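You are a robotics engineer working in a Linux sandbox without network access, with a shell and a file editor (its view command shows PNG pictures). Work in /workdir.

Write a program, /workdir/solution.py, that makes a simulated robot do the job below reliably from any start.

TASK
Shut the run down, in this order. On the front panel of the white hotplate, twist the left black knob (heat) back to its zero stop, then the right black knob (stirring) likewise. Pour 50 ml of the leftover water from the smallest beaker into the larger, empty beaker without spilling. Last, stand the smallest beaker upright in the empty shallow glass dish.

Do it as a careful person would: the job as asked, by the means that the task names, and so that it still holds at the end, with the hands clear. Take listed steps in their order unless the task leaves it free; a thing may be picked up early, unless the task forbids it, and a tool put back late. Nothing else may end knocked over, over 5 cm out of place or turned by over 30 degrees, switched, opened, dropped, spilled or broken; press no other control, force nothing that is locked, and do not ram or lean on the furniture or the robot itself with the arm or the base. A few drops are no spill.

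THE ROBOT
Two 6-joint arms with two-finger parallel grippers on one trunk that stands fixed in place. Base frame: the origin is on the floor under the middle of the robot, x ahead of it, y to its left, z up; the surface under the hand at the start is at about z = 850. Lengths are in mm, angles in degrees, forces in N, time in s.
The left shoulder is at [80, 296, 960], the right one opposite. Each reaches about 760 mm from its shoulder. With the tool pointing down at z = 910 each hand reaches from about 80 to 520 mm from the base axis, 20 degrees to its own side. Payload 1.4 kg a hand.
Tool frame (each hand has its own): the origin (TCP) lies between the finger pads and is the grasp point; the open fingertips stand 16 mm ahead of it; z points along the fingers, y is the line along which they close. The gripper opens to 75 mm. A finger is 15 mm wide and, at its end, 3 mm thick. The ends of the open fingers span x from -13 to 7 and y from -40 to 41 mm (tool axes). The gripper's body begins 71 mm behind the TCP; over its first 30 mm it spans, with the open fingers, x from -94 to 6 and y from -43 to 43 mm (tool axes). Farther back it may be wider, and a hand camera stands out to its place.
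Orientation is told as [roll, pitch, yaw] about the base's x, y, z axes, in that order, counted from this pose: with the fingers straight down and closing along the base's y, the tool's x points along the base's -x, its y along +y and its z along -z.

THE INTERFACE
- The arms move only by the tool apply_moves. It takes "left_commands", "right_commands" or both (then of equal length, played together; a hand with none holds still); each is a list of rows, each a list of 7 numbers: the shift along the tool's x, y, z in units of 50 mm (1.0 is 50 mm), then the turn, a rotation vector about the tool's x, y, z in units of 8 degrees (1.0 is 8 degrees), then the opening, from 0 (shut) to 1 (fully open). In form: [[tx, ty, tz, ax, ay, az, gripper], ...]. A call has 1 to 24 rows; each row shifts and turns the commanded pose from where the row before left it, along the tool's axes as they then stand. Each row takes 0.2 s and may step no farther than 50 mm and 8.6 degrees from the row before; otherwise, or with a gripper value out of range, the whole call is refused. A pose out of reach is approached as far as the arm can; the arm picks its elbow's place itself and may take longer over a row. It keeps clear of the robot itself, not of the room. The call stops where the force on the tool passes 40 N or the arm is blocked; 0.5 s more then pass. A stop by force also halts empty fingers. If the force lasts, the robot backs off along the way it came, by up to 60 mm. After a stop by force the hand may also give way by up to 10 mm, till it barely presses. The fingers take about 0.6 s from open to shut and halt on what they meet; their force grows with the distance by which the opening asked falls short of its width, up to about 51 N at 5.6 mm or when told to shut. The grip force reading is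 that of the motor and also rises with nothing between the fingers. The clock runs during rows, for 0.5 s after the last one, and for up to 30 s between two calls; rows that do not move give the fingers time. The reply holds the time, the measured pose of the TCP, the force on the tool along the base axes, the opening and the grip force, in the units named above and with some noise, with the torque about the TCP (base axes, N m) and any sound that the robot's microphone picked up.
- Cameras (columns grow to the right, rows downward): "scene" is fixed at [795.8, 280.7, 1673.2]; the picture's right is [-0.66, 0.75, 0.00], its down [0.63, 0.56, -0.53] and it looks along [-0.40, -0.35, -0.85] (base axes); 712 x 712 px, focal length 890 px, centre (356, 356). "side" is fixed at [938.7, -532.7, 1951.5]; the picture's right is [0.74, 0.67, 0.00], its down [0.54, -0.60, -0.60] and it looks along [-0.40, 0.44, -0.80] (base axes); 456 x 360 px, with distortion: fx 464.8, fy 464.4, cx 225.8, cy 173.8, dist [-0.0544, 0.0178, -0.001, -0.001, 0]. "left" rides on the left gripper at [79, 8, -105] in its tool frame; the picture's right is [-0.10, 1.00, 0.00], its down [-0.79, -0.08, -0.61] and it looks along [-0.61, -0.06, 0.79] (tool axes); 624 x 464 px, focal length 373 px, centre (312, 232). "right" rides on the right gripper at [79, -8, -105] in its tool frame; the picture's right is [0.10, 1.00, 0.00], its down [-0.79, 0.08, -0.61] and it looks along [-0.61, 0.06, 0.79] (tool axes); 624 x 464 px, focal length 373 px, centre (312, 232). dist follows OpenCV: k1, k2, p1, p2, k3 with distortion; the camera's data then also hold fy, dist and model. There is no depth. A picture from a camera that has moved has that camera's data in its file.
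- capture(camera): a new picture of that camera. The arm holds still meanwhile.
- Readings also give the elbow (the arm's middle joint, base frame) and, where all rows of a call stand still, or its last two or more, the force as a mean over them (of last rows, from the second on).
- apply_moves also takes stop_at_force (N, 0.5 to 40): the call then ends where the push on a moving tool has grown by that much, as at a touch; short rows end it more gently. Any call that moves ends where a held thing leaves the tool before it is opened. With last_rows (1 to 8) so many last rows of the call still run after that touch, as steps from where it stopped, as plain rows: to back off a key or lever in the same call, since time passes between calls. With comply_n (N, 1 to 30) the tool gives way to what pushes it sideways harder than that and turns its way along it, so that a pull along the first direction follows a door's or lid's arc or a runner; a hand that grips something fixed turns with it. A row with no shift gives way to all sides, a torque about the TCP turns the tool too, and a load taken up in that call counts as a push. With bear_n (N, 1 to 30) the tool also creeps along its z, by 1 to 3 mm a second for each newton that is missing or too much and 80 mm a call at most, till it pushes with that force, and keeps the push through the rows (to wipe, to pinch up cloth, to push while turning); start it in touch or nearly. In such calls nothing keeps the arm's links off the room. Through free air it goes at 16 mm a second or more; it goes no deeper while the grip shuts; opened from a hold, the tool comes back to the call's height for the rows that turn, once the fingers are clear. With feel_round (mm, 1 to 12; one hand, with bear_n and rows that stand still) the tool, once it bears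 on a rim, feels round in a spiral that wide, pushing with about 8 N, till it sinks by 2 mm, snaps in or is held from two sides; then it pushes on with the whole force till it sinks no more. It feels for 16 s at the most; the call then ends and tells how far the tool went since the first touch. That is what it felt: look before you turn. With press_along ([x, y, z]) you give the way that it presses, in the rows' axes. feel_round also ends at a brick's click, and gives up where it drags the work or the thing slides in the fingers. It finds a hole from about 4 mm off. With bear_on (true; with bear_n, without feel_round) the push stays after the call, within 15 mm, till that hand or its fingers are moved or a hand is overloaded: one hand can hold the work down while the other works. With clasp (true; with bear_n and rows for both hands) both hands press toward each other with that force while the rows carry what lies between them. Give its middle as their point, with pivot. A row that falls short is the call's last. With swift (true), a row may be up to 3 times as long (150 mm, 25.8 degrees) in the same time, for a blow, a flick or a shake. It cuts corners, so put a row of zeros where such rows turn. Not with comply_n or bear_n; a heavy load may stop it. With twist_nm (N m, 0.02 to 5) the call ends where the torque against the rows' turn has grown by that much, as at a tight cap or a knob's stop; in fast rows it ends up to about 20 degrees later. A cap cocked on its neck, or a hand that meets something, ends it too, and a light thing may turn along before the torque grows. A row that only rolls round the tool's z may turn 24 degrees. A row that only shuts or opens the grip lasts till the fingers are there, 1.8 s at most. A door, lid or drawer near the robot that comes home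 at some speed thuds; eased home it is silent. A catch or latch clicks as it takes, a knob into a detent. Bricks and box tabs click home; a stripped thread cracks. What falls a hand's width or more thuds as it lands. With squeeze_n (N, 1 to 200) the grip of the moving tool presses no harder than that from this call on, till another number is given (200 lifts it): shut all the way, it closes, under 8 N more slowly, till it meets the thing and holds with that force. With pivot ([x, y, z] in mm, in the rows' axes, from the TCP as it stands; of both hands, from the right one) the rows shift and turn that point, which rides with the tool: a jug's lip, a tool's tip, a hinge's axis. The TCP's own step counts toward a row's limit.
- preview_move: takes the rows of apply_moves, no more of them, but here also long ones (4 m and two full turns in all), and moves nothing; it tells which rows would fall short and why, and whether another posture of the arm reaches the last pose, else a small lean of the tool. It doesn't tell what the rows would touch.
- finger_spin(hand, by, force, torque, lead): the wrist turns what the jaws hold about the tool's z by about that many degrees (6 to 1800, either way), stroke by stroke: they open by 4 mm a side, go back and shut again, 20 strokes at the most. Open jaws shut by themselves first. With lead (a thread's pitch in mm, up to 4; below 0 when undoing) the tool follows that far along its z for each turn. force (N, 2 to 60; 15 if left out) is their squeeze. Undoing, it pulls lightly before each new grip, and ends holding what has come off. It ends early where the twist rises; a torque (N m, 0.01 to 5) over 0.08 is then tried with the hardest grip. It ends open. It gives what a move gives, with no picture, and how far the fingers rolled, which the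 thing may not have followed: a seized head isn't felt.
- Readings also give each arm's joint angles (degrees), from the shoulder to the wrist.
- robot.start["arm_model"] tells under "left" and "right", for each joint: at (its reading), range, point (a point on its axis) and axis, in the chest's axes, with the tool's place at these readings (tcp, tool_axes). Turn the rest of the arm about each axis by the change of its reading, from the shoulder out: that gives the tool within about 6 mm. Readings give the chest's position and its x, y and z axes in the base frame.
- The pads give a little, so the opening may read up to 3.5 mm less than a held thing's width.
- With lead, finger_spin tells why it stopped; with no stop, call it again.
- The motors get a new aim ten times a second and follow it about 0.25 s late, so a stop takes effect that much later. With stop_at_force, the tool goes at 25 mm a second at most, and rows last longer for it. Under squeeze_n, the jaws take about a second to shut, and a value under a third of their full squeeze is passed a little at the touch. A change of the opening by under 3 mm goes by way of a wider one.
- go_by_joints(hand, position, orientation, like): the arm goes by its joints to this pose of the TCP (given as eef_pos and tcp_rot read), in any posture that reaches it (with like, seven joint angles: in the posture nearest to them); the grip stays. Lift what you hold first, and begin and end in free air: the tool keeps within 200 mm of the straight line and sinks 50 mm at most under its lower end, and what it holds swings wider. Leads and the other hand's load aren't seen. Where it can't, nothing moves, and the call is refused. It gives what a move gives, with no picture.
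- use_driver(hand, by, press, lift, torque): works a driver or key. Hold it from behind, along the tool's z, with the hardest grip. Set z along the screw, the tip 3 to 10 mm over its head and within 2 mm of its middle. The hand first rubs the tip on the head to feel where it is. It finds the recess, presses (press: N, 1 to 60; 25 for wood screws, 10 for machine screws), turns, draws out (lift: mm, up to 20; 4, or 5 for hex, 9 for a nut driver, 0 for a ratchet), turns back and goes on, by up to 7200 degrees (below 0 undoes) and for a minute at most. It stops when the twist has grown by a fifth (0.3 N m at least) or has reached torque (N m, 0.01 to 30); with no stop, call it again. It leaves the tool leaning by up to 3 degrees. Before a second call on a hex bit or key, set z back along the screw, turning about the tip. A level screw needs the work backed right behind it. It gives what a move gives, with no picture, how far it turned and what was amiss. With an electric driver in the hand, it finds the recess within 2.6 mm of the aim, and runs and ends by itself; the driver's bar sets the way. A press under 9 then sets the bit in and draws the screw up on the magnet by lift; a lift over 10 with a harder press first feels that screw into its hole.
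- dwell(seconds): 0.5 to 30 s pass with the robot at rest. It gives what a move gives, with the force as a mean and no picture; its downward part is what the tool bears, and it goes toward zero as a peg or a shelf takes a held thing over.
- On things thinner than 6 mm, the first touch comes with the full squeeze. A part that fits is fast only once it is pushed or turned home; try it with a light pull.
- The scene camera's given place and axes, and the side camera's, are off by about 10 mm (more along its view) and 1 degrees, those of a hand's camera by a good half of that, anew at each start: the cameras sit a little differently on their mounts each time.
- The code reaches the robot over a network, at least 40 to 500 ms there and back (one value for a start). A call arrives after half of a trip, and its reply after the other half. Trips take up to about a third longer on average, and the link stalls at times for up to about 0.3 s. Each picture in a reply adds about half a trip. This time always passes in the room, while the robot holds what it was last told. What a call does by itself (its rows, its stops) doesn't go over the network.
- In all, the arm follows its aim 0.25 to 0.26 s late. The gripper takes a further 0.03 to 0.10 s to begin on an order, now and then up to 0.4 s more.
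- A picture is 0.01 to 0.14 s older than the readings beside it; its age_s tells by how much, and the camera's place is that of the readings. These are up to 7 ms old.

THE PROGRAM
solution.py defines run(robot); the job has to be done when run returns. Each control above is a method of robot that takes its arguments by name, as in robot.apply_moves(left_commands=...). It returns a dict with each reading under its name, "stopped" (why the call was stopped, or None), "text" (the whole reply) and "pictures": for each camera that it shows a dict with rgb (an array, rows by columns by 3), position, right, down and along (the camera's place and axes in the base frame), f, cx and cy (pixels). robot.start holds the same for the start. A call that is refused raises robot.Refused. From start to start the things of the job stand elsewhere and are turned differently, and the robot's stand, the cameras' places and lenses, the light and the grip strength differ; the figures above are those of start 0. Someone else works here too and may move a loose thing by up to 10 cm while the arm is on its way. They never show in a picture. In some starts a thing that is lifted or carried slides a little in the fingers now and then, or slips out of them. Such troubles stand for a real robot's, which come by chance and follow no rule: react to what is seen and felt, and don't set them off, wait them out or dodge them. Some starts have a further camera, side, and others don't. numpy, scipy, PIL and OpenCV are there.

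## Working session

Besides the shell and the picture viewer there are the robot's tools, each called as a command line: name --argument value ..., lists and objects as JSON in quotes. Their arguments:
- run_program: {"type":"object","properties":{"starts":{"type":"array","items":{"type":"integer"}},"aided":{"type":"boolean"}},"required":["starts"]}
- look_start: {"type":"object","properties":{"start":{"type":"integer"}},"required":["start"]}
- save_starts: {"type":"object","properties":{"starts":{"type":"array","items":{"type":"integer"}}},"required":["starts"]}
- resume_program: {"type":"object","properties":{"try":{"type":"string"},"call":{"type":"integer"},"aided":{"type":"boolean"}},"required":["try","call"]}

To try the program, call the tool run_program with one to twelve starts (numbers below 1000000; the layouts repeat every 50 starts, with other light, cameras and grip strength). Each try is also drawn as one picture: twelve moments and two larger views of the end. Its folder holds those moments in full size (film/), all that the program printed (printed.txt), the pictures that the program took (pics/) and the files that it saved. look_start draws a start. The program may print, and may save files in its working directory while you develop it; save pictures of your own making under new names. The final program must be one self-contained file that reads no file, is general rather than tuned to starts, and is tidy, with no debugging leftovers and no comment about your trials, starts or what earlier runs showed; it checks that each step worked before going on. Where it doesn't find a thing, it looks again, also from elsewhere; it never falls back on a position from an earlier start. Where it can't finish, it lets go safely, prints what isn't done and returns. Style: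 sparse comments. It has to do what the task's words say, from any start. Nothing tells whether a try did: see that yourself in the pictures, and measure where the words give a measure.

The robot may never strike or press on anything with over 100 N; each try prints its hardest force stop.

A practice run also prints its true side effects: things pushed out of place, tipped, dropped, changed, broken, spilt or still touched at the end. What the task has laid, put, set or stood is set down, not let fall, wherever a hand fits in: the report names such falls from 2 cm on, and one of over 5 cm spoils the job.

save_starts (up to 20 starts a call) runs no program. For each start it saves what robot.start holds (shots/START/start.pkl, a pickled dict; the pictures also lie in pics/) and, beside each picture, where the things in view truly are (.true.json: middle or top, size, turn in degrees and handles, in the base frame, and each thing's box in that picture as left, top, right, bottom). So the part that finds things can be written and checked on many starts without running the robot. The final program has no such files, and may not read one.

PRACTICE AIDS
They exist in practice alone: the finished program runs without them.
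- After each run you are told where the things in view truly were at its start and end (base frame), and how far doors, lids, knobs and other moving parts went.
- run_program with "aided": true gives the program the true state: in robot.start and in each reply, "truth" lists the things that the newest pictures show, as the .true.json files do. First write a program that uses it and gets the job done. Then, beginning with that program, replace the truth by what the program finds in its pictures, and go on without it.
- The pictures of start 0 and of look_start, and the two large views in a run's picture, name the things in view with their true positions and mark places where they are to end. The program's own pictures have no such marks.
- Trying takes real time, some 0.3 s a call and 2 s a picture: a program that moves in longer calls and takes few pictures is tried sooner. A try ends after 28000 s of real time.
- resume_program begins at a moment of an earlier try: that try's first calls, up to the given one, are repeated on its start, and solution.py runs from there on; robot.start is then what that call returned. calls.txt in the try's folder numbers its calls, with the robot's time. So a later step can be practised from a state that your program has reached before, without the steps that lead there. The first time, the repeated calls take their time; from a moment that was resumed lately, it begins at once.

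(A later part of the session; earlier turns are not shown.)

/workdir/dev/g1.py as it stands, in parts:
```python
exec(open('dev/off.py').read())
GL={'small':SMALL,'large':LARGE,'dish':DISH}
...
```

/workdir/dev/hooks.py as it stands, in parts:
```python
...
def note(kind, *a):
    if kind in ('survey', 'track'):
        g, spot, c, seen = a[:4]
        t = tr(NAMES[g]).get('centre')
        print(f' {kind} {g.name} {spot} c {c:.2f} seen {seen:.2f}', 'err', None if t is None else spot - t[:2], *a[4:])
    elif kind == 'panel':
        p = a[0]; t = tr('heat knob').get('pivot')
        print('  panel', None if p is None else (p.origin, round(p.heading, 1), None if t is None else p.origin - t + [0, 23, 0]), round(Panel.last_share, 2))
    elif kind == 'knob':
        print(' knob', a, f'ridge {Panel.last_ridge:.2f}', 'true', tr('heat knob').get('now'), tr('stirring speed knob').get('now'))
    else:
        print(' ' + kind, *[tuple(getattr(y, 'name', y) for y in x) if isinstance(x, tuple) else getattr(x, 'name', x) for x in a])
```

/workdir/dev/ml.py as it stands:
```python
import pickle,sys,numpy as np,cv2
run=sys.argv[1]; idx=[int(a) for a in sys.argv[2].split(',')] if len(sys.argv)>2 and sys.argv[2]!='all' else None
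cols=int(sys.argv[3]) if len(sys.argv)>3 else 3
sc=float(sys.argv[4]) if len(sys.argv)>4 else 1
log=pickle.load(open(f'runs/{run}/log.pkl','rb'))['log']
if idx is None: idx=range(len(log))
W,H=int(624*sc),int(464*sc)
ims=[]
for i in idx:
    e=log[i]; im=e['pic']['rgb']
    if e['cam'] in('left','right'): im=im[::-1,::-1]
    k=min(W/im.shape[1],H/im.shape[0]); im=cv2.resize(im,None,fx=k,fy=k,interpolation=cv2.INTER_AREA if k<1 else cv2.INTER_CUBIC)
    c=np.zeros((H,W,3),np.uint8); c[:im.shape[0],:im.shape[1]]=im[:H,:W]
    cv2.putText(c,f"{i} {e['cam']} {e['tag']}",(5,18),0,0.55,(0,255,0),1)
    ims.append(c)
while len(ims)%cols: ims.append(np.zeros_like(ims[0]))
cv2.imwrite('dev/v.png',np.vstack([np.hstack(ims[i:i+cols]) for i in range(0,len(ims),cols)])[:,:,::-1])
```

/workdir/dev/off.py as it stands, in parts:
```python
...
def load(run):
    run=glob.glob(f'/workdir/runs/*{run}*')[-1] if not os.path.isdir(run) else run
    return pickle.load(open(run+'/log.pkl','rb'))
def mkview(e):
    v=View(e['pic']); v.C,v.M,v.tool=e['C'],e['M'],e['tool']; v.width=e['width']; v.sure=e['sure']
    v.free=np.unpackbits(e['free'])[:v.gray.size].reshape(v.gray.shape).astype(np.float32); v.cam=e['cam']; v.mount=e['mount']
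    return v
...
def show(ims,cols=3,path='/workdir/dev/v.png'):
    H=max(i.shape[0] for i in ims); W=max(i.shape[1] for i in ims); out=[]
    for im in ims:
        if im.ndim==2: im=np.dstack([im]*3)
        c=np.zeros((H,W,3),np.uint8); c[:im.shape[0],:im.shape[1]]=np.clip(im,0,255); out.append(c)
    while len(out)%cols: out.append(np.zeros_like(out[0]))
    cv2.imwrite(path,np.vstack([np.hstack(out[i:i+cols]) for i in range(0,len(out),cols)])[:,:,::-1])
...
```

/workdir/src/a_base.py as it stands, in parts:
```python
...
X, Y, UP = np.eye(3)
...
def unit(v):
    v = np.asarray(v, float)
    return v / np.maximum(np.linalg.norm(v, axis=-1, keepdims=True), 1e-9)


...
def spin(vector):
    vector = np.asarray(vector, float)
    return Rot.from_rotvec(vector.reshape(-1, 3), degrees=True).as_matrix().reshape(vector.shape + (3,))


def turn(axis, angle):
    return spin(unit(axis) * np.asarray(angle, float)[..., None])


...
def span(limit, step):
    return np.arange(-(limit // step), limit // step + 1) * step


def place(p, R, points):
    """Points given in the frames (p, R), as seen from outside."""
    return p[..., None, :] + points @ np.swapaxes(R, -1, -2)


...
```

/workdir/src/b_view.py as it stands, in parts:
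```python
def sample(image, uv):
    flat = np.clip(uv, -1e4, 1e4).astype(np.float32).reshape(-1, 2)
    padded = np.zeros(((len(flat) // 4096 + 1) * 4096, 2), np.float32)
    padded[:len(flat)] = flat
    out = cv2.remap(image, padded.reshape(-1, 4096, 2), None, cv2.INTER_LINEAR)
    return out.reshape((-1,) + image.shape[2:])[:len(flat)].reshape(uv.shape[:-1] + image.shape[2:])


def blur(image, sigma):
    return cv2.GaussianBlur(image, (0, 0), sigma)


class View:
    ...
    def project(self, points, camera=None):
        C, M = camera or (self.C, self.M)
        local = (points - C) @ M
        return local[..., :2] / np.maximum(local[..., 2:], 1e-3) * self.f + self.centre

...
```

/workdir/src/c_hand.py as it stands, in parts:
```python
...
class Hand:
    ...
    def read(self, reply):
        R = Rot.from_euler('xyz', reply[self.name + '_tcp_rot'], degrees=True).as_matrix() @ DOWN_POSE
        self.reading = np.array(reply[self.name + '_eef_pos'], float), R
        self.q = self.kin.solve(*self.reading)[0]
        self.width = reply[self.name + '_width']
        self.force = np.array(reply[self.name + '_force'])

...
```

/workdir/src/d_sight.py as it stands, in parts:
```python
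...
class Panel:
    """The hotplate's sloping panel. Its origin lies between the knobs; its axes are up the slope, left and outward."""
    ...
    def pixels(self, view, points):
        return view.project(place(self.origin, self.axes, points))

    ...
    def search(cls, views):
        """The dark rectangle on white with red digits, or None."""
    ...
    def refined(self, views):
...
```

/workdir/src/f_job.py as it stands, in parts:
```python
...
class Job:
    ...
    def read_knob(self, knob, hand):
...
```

```bash
cd /workdir; cut -c1-170 runs/008_start52/printed.txt | head -88; python dev/ml.py 008_start52 8,9,10,11,12,13 3 0.9
```

```text
[(np.float64(0.9791666666666666), array([ 6.2, -2. , -5.9])), (np.float64(0.953125), array([-13.5,   4.1,   7.7]))]
  [4] c14 look right  sure True score 180 jump [-3.4 -1.1 -1.4] [-1.1  1.3 -1.3] tcp [ 326.1 -273.9 1055.3]
  [5] c16 look right  sure True score 184 jump [-1.2 -0.3  0.4] [-0.1 -0.1  0.1] tcp [ 349.1 -100.9 1060.2]
  [6] c19 look left  sure True score 193 jump [-2.9 -0.  -0.8] [0.5 0.7 0.3] tcp [ 336.    80.8 1056.4]
  [7] c21 look left  sure True score 173 jump [-0.8 -0.2  0.5] [-0.1 -0.  -0.3] tcp [ 329.8  207.2 1061.8]
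 survey larger beaker [ 491.5 -253.5] c 0.53 seen 2.55 err [-2.5 -2.5]
 survey small beaker [441.5 -21. ] c 0.63 seen 3.99 err [-3.5 -2. ]
 survey dish [460.  200.5] c 0.41 seen 2.90 err [-4.  -3.5]
panel score 0.9702295362949371
  panel (array([616.4, 162.4, 914.1]), np.float64(-0.0), array([-2.6, -2.6, -0.9])) 0.84
  [8] c22 look left  sure True score 175 jump [-0.2  0.  -0.2] [0. 0. 0.] tcp [ 329.6  207.4 1061.5]
  panel (array([614.8, 162.6, 915. ]), np.float64(-0.1), array([-4.2, -2.4,  0. ])) 0.98
 knob ('heat', np.float64(94.0)) ridge 0.42 true 90.0 90.0
 stroke ('left', np.float64(10.0), np.float64(55.0), np.float64(106.0))
  c23 t41.7 left rows 12 p [583.9 190.3 956.2] qerr [0.13, 0.26, -0.3, 0.19, -0.01, 0.34] bias [-0.   0.1 -0.1  0.   0.  -0.1] F [-3.8  0.1 -2. ] w 74.6 []
  [9] c24 look left  sure True score 42 jump [ 0.8 -2.9 -1.9] [-0.1  0.3  0. ] tcp [584.5 187.3 954. ]
  panel (array([615.4, 163.6, 914.7]), np.float64(0.3), array([-3.6, -1.4, -0.3])) 0.88
  c25 t43.6 left rows 3 p [585.8 186.4 955.1] qerr [0.08, 0.08, 0.13, 0.13, 0.0, 0.2] bias [ 0.   0.2 -0.2  0.1  0.   0. ] F [-4.4  1.5 -0.9] w 39.6 []
  c26 t45.1 left rows 4 p [592.8 188.2 944.4] qerr [-0.12, 0.1, 0.21, -0.26, 0.08, 0.1] bias [ 0.   0.2 -0.2  0.1  0.   0. ] F [-4.5  0.3 -0.5] w 39.6 []
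  c27 t46.2 left rows 2 p [593.5 188.9 943.3] qerr [-0.01, 0.1, -0.15, 0.35, 0.12, -0.12] bias [-0.   0.2 -0.2 -0.   0.1  0.1] F [ 1.1 -0.7  0.8] w 39.6 []
  [10] c28 look left  sure True score 58 jump [0.3 0.3 0.3] [ 0.  -0.  -0.1] tcp [593.7 189.1 943.6]
  panel (array([615.8, 163.5, 914.4]), np.float64(0.0), array([-3.2, -1.5, -0.6])) 0.8
  c29 t48.1 left rows 4 p [601.6 189.7 930.2] qerr [-0.04, -0.04, 0.18, -0.35, -0.09, 0.05] bias [-0.   0.3 -0.3  0.2  0.2 -0. ] F [-4.7  1.5 -0.6] w 39.6 []
  [11] c30 look left  sure True score 52 jump [-0.  -0.3 -0.9] [-0.1 -0.1 -0. ] tcp [601.6 189.3 929.6]
  panel (array([616. , 163.2, 914.1]), np.float64(0.2), array([-3. , -1.8, -0.9])) 0.58
  c31 t51.6 left rows 6 p [602.  188.8 929.3] qerr [0.05, -0.19, 0.44, -0.54, 0.38, 0.09] bias [-0.   0.3 -0.2  0.1  0.1 -0. ] F [-1.4  0.   1.3] w 22.4 []
 gripped 22.4
  c32 t57.1 left rows 24 p [601.4 181.4 929.2] qerr [-0.17, -0.04, 0.05, 0.01, 0.2, 1.02] bias [-0.   0.3 -0.2  0.1  0.1 -0. ] F [-2.1 -0.9 -1.8] w 22.6 []
 turned heat left
  c33 t58.5 left rows 3 p [602.2 182.8 929.8] qerr [-0.17, -0.05, 0.11, -0.05, -0.42, 0.14] bias [-0.   0.3 -0.2  0.1  0.1 -0. ] F [-2.3  1.1 -1.8] w 39.6 []
  c34 t60.4 left rows 6 p [586.7 183.8 948.4] qerr [0.05, -0.94, 0.35, 0.02, -0.33, 0.0] bias [-0.   0.3 -0.2  0.1  0.1 -0. ] F [ 5.  -0.3 -0.1] w 39.6 []
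  c35 t62.3 left rows 3 p [586.8 184.4 948. ] qerr [0.13, -0.93, 0.25, 0.14, -0.28, 0.06] bias [-0.  -0.1 -0.1  0.1 -0.  -0. ] F [0.1 0.2 0.6] w 74.6 []
  [12] c36 look left  sure True score 38 jump [-0.2  2.5  1. ] [0.1 0.2 0.1] tcp [586.4 187.1 948.8]
  panel (array([615.4, 161.9, 914.7]), np.float64(-0.4), array([-3.6, -3.1, -0.3])) 1.0
 knob ('heat', np.float64(10.0)) ridge 0.81 true -0.0 90.0
 stroke ('left', np.float64(0.0), np.float64(95.0), np.float64(22.0))
  c38 t70.0 left rows 27 p [585.9 188.9 951.4] qerr [0.19, -0.23, -0.24, -0.19, 0.31, -0.04] bias [-0.  -0.1 -0.1  0.1 -0.  -0. ] F [ 9.5 -3.3  0.8] w 74.6 []
  [13] c39 look left  sure True score 49 jump [-2.4  0.2  0.6] [ 0.3 -0.6  0.4] tcp [585.1 190.  952. ]
  panel (array([615.6, 164.6, 917.5]), np.float64(-0.0), array([-3.4, -0.4,  2.5])) 0.7
  c40 t72.1 left rows 3 p [584.7 189.2 951.8] qerr [0.07, -0.28, -0.2, -0.31, 0.24, -0.02] bias [ 0.  -0.2 -0.1  0.   0.1 -0. ] F [ 2.4 -1.  -1.5] w 39.6 []
  c41 t73.5 left rows 4 p [597.2 189.6 951.6] qerr [0.02, 0.48, 0.05, 0.29, 0.08, 0.34] bias [ 0.  -0.2 -0.1  0.   0.1 -0. ] F [-9.3  2.4 -3. ] w 39.6 []
  c42 t74.7 left rows 2 p [595.7 191.3 948.6] qerr [0.01, 0.15, 0.18, -0.26, -0.4, -0.11] bias [ 0.1  0.  -0.1  0.1  0.1  0.1] F [-5.   1.8 -1.6] w 39.6 []
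  c43 t75.7 left rows 2 p [595.9 190.1 945.7] qerr [0.07, -0.06, 0.07, -0.1, 0.21, 0.14] bias [ 0.1  0.1 -0.  -0.  -0.1  0. ] F [-7.1  2.1 -0.1] w 39.6 []
  [14] c44 look left  sure True score 39 jump [ 0.8 -1.7 -0.5] [-0.2  0.1 -0.3] tcp [596.  187.9 945.3]
  panel (array([615.8, 164.9, 916.1]), np.float64(-0.2), array([-3.2, -0.1,  1.1])) 0.6
  c45 t77.7 left rows 4 p [605.9 189.4 937.8] qerr [-0.08, 0.33, 0.31, 0.05, -0.06, -0.03] bias [ 0.1  0.1  0.  -0.1  0.   0.1] F [-3.3  1.6  0.5] w 39.6 []
  c46 t78.9 left rows 2 p [603.8 191.1 930.5] qerr [-0.03, 0.22, -0.96, 0.88, -0.24, -0.0] bias [ 0.1  0.2  0.2 -0.1 -0.   0.1] F [-2.6 -0.1  0.7] w 39.6 []
  c47 t80.0 left rows 2 p [604.  190.2 932. ] qerr [-0.02, -0.27, 0.6, -0.84, 0.08, -0.01] bias [ 0.1  0.4 -0.5  0.5 -0.2  0.1] F [-6.   1.6 -1. ] w 39.6 []
  [15] c48 look left  sure True score 30 jump [ 0.3  0.3 -1. ] [-0.1  0.2  0.1] tcp [604.1 190.4 931. ]
  panel (array([616. , 165. , 915.4]), np.float64(-0.1), array([-3. , -0. ,  0.4])) 0.54
  c49 t83.5 left rows 6 p [604.2 189.6 930.6] qerr [0.02, -0.2, 0.44, -0.65, 0.52, 0.12] bias [ 0.   0.2 -0.1 -0.1 -0.1  0.1] F [ 1.5 -0.7  1.4] w 22.6 []
 gripped 22.6
  c50 t85.7 left rows 7 p [603.1 189.  930.2] qerr [-0.1, -0.04, -0.02, -0.26, 0.3, 0.54] bias [ 0.   0.2 -0.1 -0.1 -0.1  0.1] F [-5.3  0.5 -0.4] w 22.8 []
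 turned heat left
  c51 t88.0 left rows 3 p [602.9 187.7 930.6] qerr [-0.22, -0.02, 0.05, -0.33, 0.35, 0.6] bias [ 0.   0.2 -0.1 -0.1 -0.1  0.1] F [ 1.  -0.2  0.1] w 39.8 []
  c52 t89.9 left rows 6 p [586.  187.2 949.2] qerr [0.02, -0.69, 0.03, 0.08, 0.19, -0.1] bias [ 0.   0.2 -0.1 -0.1 -0.1  0.1] F [ 7.  -1.7  1. ] w 39.8 []
  c53 t92.2 left rows 3 p [586.3 188.  948.8] qerr [0.13, -0.7, -0.05, 0.19, 0.24, -0.01] bias [ 0.1 -0.1 -0.1 -0.  -0.   0.1] F [0.8 0.1 1. ] w 74.6 []
  [16] c54 look left  sure True score 56 jump [0.8 1.3 0.1] [0.  0.2 0. ] tcp [586.9 189.4 948.6]
  panel (array([615.6, 164.4, 915.3]), np.float64(-0.2), array([-3.4, -0.6,  0.3])) 0.94
 knob ('heat', np.float64(-8.0)) ridge 0.89 true 0.0 90.0
  [17] c55 look left  sure True score 55 jump [0.2 0.1 0.1] [-0.  0.  0.] tcp [587.1 189.5 948.7]
  panel (array([615.6, 164.6, 915.4]), np.float64(-0.2), array([-3.4, -0.4,  0.4])) 0.92
 knob ('stirring', np.float64(94.0)) ridge 0.35 true 0.0 90.0
 stroke ('left', np.float64(10.0), np.float64(55.0), np.float64(106.0))
  c56 t95.4 left rows 6 p [584.3 145.5 952.2] qerr [0.08, -0.16, -0.4, 0.27, 0.04, -0.08] bias [ 0.1 -0.1 -0.1 -0.  -0.   0.1] F [11.2 -4.2  1.5] w 74.6 []
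  [18] c57 look left  sure True score 50 jump [ 0.3  0.4 -0.2] [0.2 0.2 0.2] tcp [584.7 146.4 951.4]
  panel (array([615.8, 163.3, 914.3]), np.float64(0.1), array([-3.2, -1.7, -0.7])) 0.96
  c58 t97.4 left rows 3 p [584.7 146.3 951.3] qerr [0.08, -0.19, -0.36, 0.26, 0.04, -0.29] bias [ 0.1 -0.2 -0.2  0.1 -0.   0. ] F [ 3.4 -0.4  0.8] w 39.8 []
  c59 t98.9 left rows 4 p [592.3 142.8 946.8] qerr [-0.09, 0.47, 0.22, -0.54, -0.02, -0.24] bias [ 0.1 -0.2 -0.2  0.1 -0.   0. ] F [-4.9  1.8 -0.7] w 39.8 []
  c60 t100.0 left rows 2 p [594.6 144.1 946.4] qerr [0.08, 0.44, -0.12, 0.33, -0.05, 0.17] bias [ 0.   0.  -0.1 -0.1 -0.  -0.1] F [0.8 0.  1.4] w 39.8 []
  c61 t101.0 left rows 2 p [592.6 142.3 941.5] qerr [-0.11, 0.0, -0.09, -0.02, 0.01, -0.38] bias [ 0.1  0.3 -0.2  0.1 -0.1  0.1] F [-4.4  2.5  0. ] w 39.8 []
  c62 t102.1 left rows 2 p [594.1 144.4 942.5] qerr [0.14, -0.04, 0.13, -0.09, 0.11, 0.22] bias [ 0.   0.3 -0.3  0.1 -0.1 -0.2] F [-5.5  2.  -2.1] w 39.8 []
  [19] c63 look left  sure True score 67 jump [ 1.1 -3.1 -1.6] [-0.3 -0.2 -0.4] tcp [594.7 140.3 941.7]
  panel (array([617.1, 161.7, 912.4]), np.float64(-0.1), array([-1.9, -3.3, -2.6])) 0.92
  c64 t104.2 left rows 5 p [603.1 140.  927.4] qerr [-0.1, -0.11, 0.08, -0.05, 0.36, 0.23] bias [ 0.1  0.3 -0.2  0.   0.  -0. ] F [-5.9  1.8 -1. ] w 39.8 []
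  c65 t105.3 left rows 2 p [604.6 141.6 929.2] qerr [-0.03, -0.04, 0.13, 0.26, -0.21, -0.16] bias [ 0.1  0.3 -0.2 -0.   0.2  0. ] F [ 1.7 -0.4  0.7] w 39.8 []
  c66 t106.4 left rows 2 p [602.7 141.7 926.7] qerr [0.0, -0.1, 0.0, -0.19, 0.2, 0.17] bias [ 0.1  0.2 -0.1  0.2  0.  -0.1] F [ 3.6 -1.3  1. ] w 39.8 []
  c67 t107.5 left rows 2 p [603.3 142.2 926.3] qerr [-0.03, -0.08, -0.3, 0.38, -0.28, -0.3] bias [ 0.1  0.2 -0.1  0.   0.2  0.1] F [ 4.3 -1.4  0.7] w 39.8 []
  c68 t108.5 left rows 2 p [602.9 141.3 930. ] qerr [-0.05, -0.09, 0.75, -0.95, 0.09, 0.06] bias [ 0.   0.1 -0.3  0.3 -0.  -0.2] F [-0.2 -0.1  0.6] w 39.8 []
  [20] c69 look left  sure True score 54 jump [-0.2  0.4 -0. ] [0.  0.2 0. ] tcp [602.6 141.8 929.7]
  panel (array([617. , 162.1, 912.5]), np.float64(0.0), array([-2. , -2.9, -2.5])) 0.8
  c70 t112.1 left rows 6 p [602.4 141.4 929.6] qerr [-0.06, -0.1, 0.79, -1.04, 0.23, 0.12] bias [ 0.   0.1  0.2 -0.4  0.  -0.1] F [ 1.2 -1.3  0.7] w 22.3 []
 gripped 22.3
  c71 t117.7 left rows 24 p [602.5 136.4 928.9] qerr [-0.07, 0.09, 0.07, -0.07, -0.13, 1.25] bias [ 0.   0.1  0.2 -0.4  0.  -0.1] F [-3.9  1.5 -1. ] w 22.4 []
 turned stirring left
  c72 t119.1 left rows 3 p [602.6 136.1 929.3] qerr [-0.09, 0.09, 0.15, -0.26, -0.21, 0.4] bias [ 0.   0.1  0.2 -0.4  0.  -0.1] F [-2.1  1.4 -1.4] w 40.5 []
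  c73 t121.0 left rows 6 p [585.9 136.6 947. ] qerr [0.02, -0.72, -0.12, 0.23, -0.17, -0.05] bias [ 0.   0.1  0.2 -0.4  0.  -0.1] F [ 6.1 -1.1  0.6] w 40.5 []
  c74 t123.1 left rows 3 p [586.1 137.1 946.5] qerr [0.07, -0.81, -0.05, 0.17, -0.18, -0.04] bias [ 0.  -0.2  0.2 -0.3 -0.  -0.1] F [-1.2  0.5 -0.5] w 75.0 []
```

View /workdir/dev/v.png

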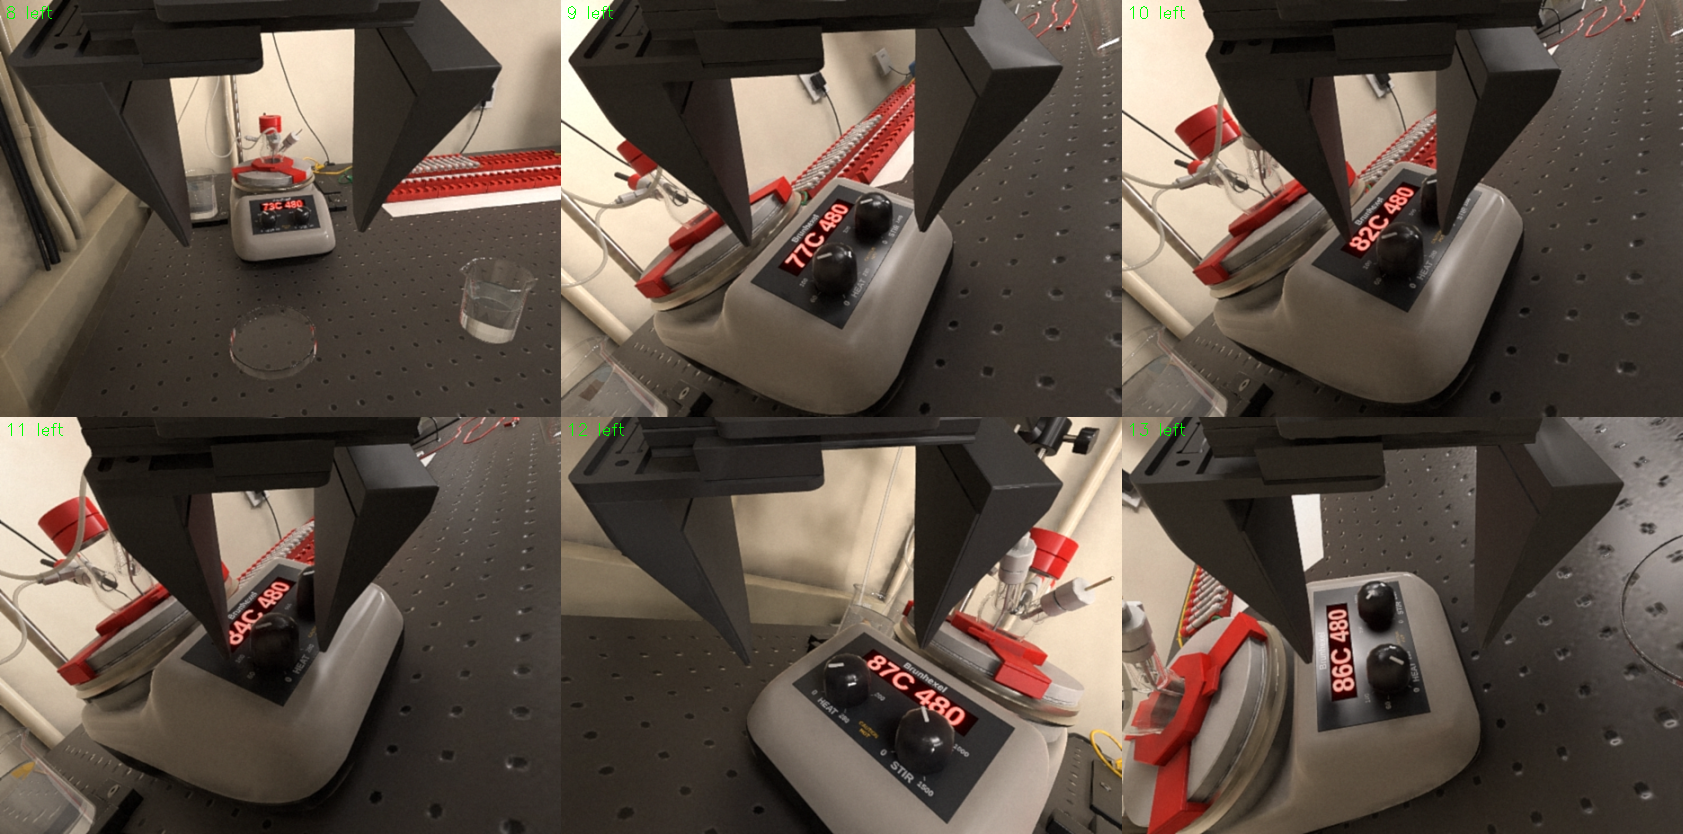

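```bash
cd /workdir; cat > dev/p2.py <<'E'
exec(open('dev/off.py').read())
D=load(sys.argv[1]); L=D['log']
vs=[(i,mkview(e),e['truth']) for i,e in enumerate(L) if 'C' in e and e['cam']=='left']
p0=Panel.search([v for _,v,_ in vs[:2]])
ps=[p0.refined([v]) or p0 for _,v,_ in vs]
for h in (15,16,17,18,19):
    KNOB_HEIGHT=h; out=[]
    for (i,v,T),p in zip(vs,ps):
        for k,n in (('heat','heat knob'),('stirring','stirring speed knob')):
            a=p.read_knob(v,k); out.append(np.nan if a is None else a-T[n]['now'])
    print(h,np.array(out).round(0).astype(int).clip(-99,99), np.nanmedian(np.abs(out)))
ims=[];k=10;KNOB_HEIGHT=17
for (i,v,T),p in list(zip(vs,ps))[3:]:
    for s in (23,-23):
        a,b=np.meshgrid(np.arange(-13,13,1/k),np.arange(13,-13,-1/k))
        im=sample(v.rgb,p.pixels(v,np.stack([b,s-a,0*a+KNOB_HEIGHT],-1).reshape(-1,3))).reshape(260,260,3); im=(255*(im/255.)**(1/1.5)).astype(np.uint8).copy()
        cv2.circle(im,(130,130),2,(0,255,0)); cv2.putText(im,str(i),(5,20),0,.6,(0,255,0)); ims.append(cv2.resize(im,(180,180)))
show(ims,10)
E
python dev/p2.py 008_start52 2>&1 | grep -v Warn
```

```text
  print(h,np.array(out).round(0).astype(int).clip(-99,99), np.nanmedian(np.abs(out)))
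15 [  4 -99   4   6   4   6  20 -99  99 -99 -99 -99 -99   4 -99  18 -99  99 -99  99 -12  14 -12  14   2  18   4  99   4 -99  99 -99  -8 -16  -8 -16   4   4  -8  -8] 8.1
16 [  0 -99   4   2   4   0  12  18  16 -99 -99 -99  10   2 -16  10 -16  16 -18  14  -8  10  -8   4  -8  10  -6  10   2  16  99  14  -8 -10  -8 -12   6  -4  -6  -4] 9.0
17 [ -2 -99   4   6   4   4   8   4  10 -99 -99 -99   2   4 -10   8 -10   0 -14   4  -4   6  -4   6  -6   6  -2   6  -2   6   8   6  -6  -6 -10  -6   2  -2  -6  -4] 6.0
18 [  0 -99   4   0   4  -2   4   0   6   8 -99 -99  -2   2  -4   0  -6  -2  -6   2  -4   2  -4   4  -6   2  -6   2  -2   4   2  -2  -8  -4  -8  -4   8   8  -8   0] 4.0
19 [  2 -99  -2   4   0  -2   2   0   2   2   0   4   0   4   0   0  -4  -4  -4   4  -6   0  -6   0  -6  -2  -8  -2  -2   0   0  -2  -6  -4  -8   2  12  20  -6   0] 2.0
```

View /workdir/dev/v.png

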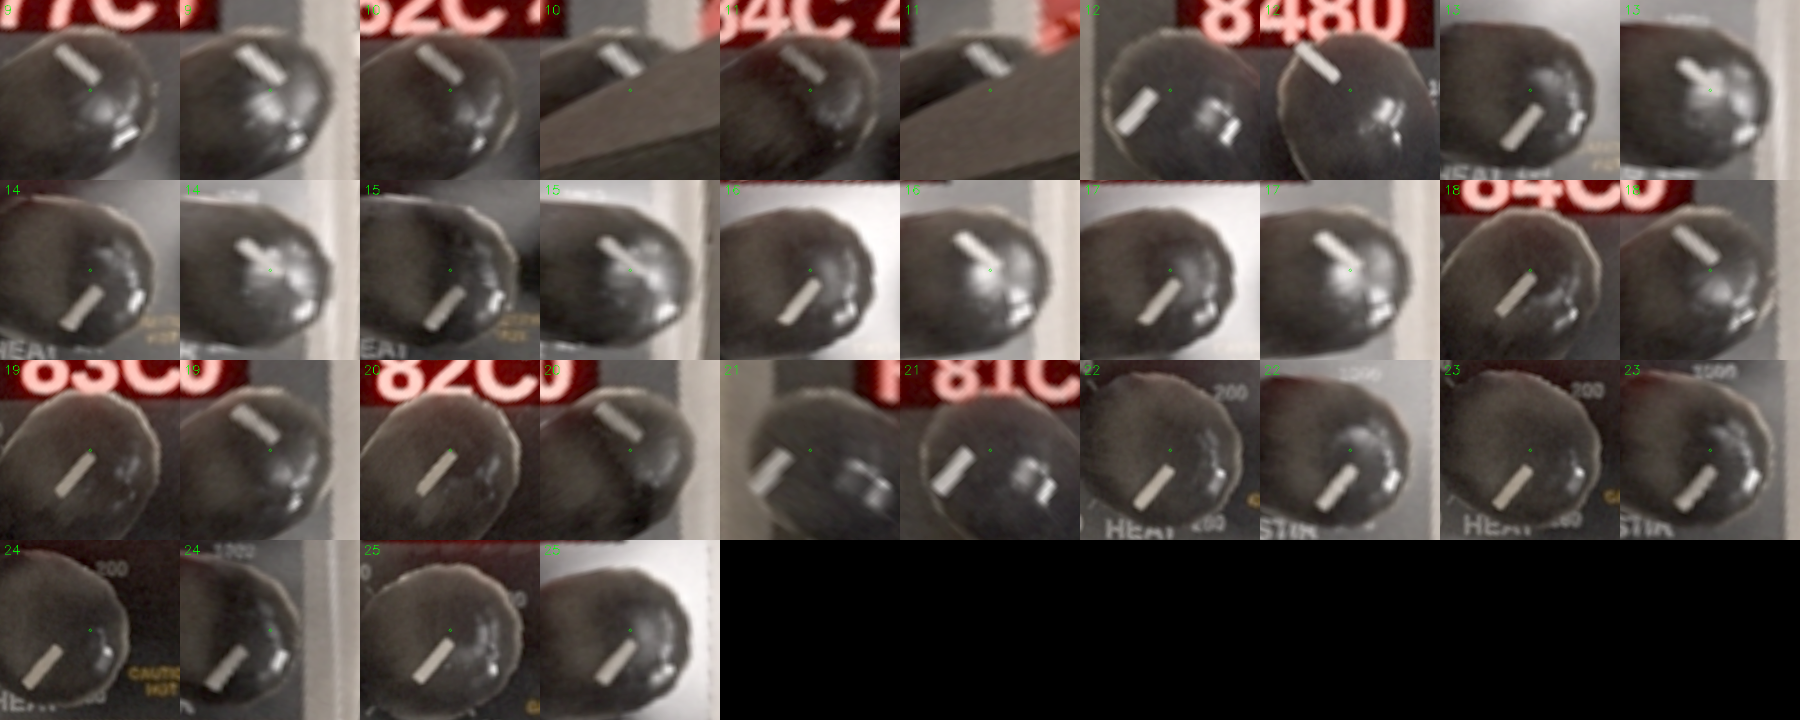

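```bash
cd /workdir; cat > dev/p3.py <<'E'
exec(open('dev/off.py').read())
np.set_printoptions(precision=2)
D=load('008_start52'); L=D['log']
vs=[(i,mkview(e)) for i,e in enumerate(L) if 'C' in e and e['cam']=='left']
p0=Panel.search([v for _,v in vs[:2]])
obs=[]
for i,v in vs:
    p=p0.refined([v]) or p0
    uv=p.pixels(v,p.BORDER); n=unit(p.pixels(v,p.BORDER+np.cross(UP,p.OUTWARD))-uv)[:,::-1]*[-1,1]
    st=span(5,.2)[:,None]; g=blur(v.gray,.8)
    rise=np.subtract(*(sample(g,uv[:,None]+n[:,None]*(st+d)) for d in(.5,-.5))); top=rise.argmax(1)
    good=(rise.max(1)>5)&(sample(v.free,uv)>.99)
    obs.append((v,p,uv+n*st[top],n,good))
    r=st[top,0]; print(i,p.origin,round(p.heading,2),[np.round(np.median(r[good&(p.OUTWARD@a>.5)]),1) for a in(-X,X,-Y,Y)],[int(sum(good&(p.OUTWARD@a>.5))) for a in(-X,X,-Y,Y)])
def res(z):
    out=[]
    for k,(v,p,e,n,good) in enumerate(obs):
        x=z[7+6*k:13+6*k]
        B=Panel.BORDER+Panel.OUTWARD*(abs(Panel.OUTWARD)@z[:3])[:,None]
        P=place(np.array([*z[4:6]+[615.5,163],915+z[6]]),turn(Y,-35-z[3]),B)
        out+= [np.sum((v.project(P,(v.C+x[:3],spin(x[3:])@v.M))-e)*n,1)[good]/.3,x/[.7,.7,.5,.15,.15,.15]]
    return np.concatenate(out)
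s=least_squares(res,np.zeros(7+6*len(obs)),loss='cauchy'); print(s.x[:7]); print(s.x[7:].reshape(-1,6))
E
python dev/p3.py 2>&1 | grep -v -i warn | sed 's/np.float64//g'
```

```text
  return _methods._mean(a, axis=axis, dtype=dtype,
  ret = ret.dtype.type(ret / rcount)
6 [615.85 162.19 914.57] -0.04 [(-0.2), (0.0), (0.0), (-0.1)] [10, 5, 10, 10]
7 [614.52 162.78 914.94] 0.13 [(0.0), (0.0), (-0.1), (0.0)] [15, 15, 10, 10]
8 [614.78 162.64 915.03] -0.13 [(-0.2), (0.0), (-0.1), (-0.1)] [15, 15, 10, 10]
9 [615.46 163.53 914.69] 0.21 [(0.0), (0.0), (0.1), (0.0)] [14, 15, 10, 10]
10 [615.69 163.56 914.48] 0.03 [(0.0), (0.1), (-0.1), (0.0)] [15, 12, 4, 10]
11 [616.1  163.19 914.04] 0.18 [(0.0), (0.0), (0.2), (0.0)] [5, 11, 4, 10]
12 [615.42 161.88 914.69] -0.45 [(0.0), (0.0), (-0.2), (-0.1)] [15, 15, 10, 10]
13 [615.76 164.45 917.25] -0.09 [(0.2), (0.7), (-0.1), (-0.1)] [15, 6, 10, 10]
14 [615.83 164.91 915.97] -0.16 [(0.2), (0.4), (-0.2), (-0.1)] [15, 2, 7, 10]
15 [616.05 164.96 915.32] -0.02 [(0.0), (0.2), (0.0), (0.0)] [15, 1, 6, 10]
16 [615.53 164.37 915.31] -0.19 [(0.0), (0.0), (-0.4), (0.0)] [15, 15, 10, 10]
17 [615.73 164.51 915.33] -0.17 [(0.0), (0.0), (-0.2), (0.0)] [15, 15, 10, 10]
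18 [615.79 163.28 914.24] 0.03 [(0.0), (0.0), (-0.2), (0.0)] [15, 15, 10, 10]
19 [616.99 161.74 912.48] -0.05 [(0.0), (0.0), (0.0), (0.0)] [15, 12, 9, 10]
20 [616.99 162.08 912.52] 0.08 [(0.0), (0.0), (0.3), (0.0)] [13, 11, 8, 10]
21 [615.78 161.52 914.87] -0.25 [(0.0), (0.0), (0.0), (-0.2)] [13, 15, 10, 9]
22 [616.3  164.16 915.83] -0.05 [(0.2), (0.1), (-0.2), (-0.1)] [15, 12, 10, 6]
23 [616.48 164.53 914.95] 0.27 [(0.0), (0.0), (-0.2), (0.0)] [15, 9, 6, 7]
24 [616.45 160.31 914.66] 0.33 [(0.0), (-0.1), (-0.4), (nan)] [14, 8, 6, 0]
25 [616.39 163.34 915.05] 0.0 [(0.0), (0.0), (-0.6), (0.0)] [15, 14, 7, 10]
[  0.28   0.21 123.82  -0.53   1.34   0.07  -0.73]
[[-0.61  0.01  0.05  0.18 -0.01  0.01]
 [ 0.    0.16  0.08  0.04 -0.04  0.03]
 [-0.21  0.25  0.09 -0.   -0.    0.06]
 [ 0.54  0.09 -0.01  0.02  0.    0.02]
 [ 0.4  -0.04  0.02  0.    0.    0.04]
 [ 0.18  0.2   0.3   0.06 -0.06  0.06]
 [ 1.08  0.06  0.04  0.03  0.09  0.34]
 [ 0.48 -0.53 -3.06 -0.22 -0.01  0.08]
 [ 0.24 -1.38 -1.03  0.02 -0.01  0.11]
 [ 0.05 -0.99 -0.12 -0.05  0.01  0.01]
 [-0.21 -1.16 -0.32  0.02 -0.04  0.28]
 [-0.36 -1.3  -0.28  0.07 -0.06  0.25]
 [ 0.35  0.19  0.19 -0.04 -0.03 -0.01]
 [-1.02  1.28  2.1   0.12 -0.04  0.11]
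 [-0.89  0.89  2.21  0.2   0.01  0.12]
 [ 0.74  0.45 -0.2   0.1   0.11  0.2 ]
 [ 0.06 -0.89 -0.45  0.03  0.1   0.09]
 [-0.16 -1.6   0.72  0.3   0.01 -0.15]
 [-0.3   0.54  1.45  0.9  -0.02  0.04]
 [-0.46  0.01 -0.01 -0.   -0.    0.04]]
```

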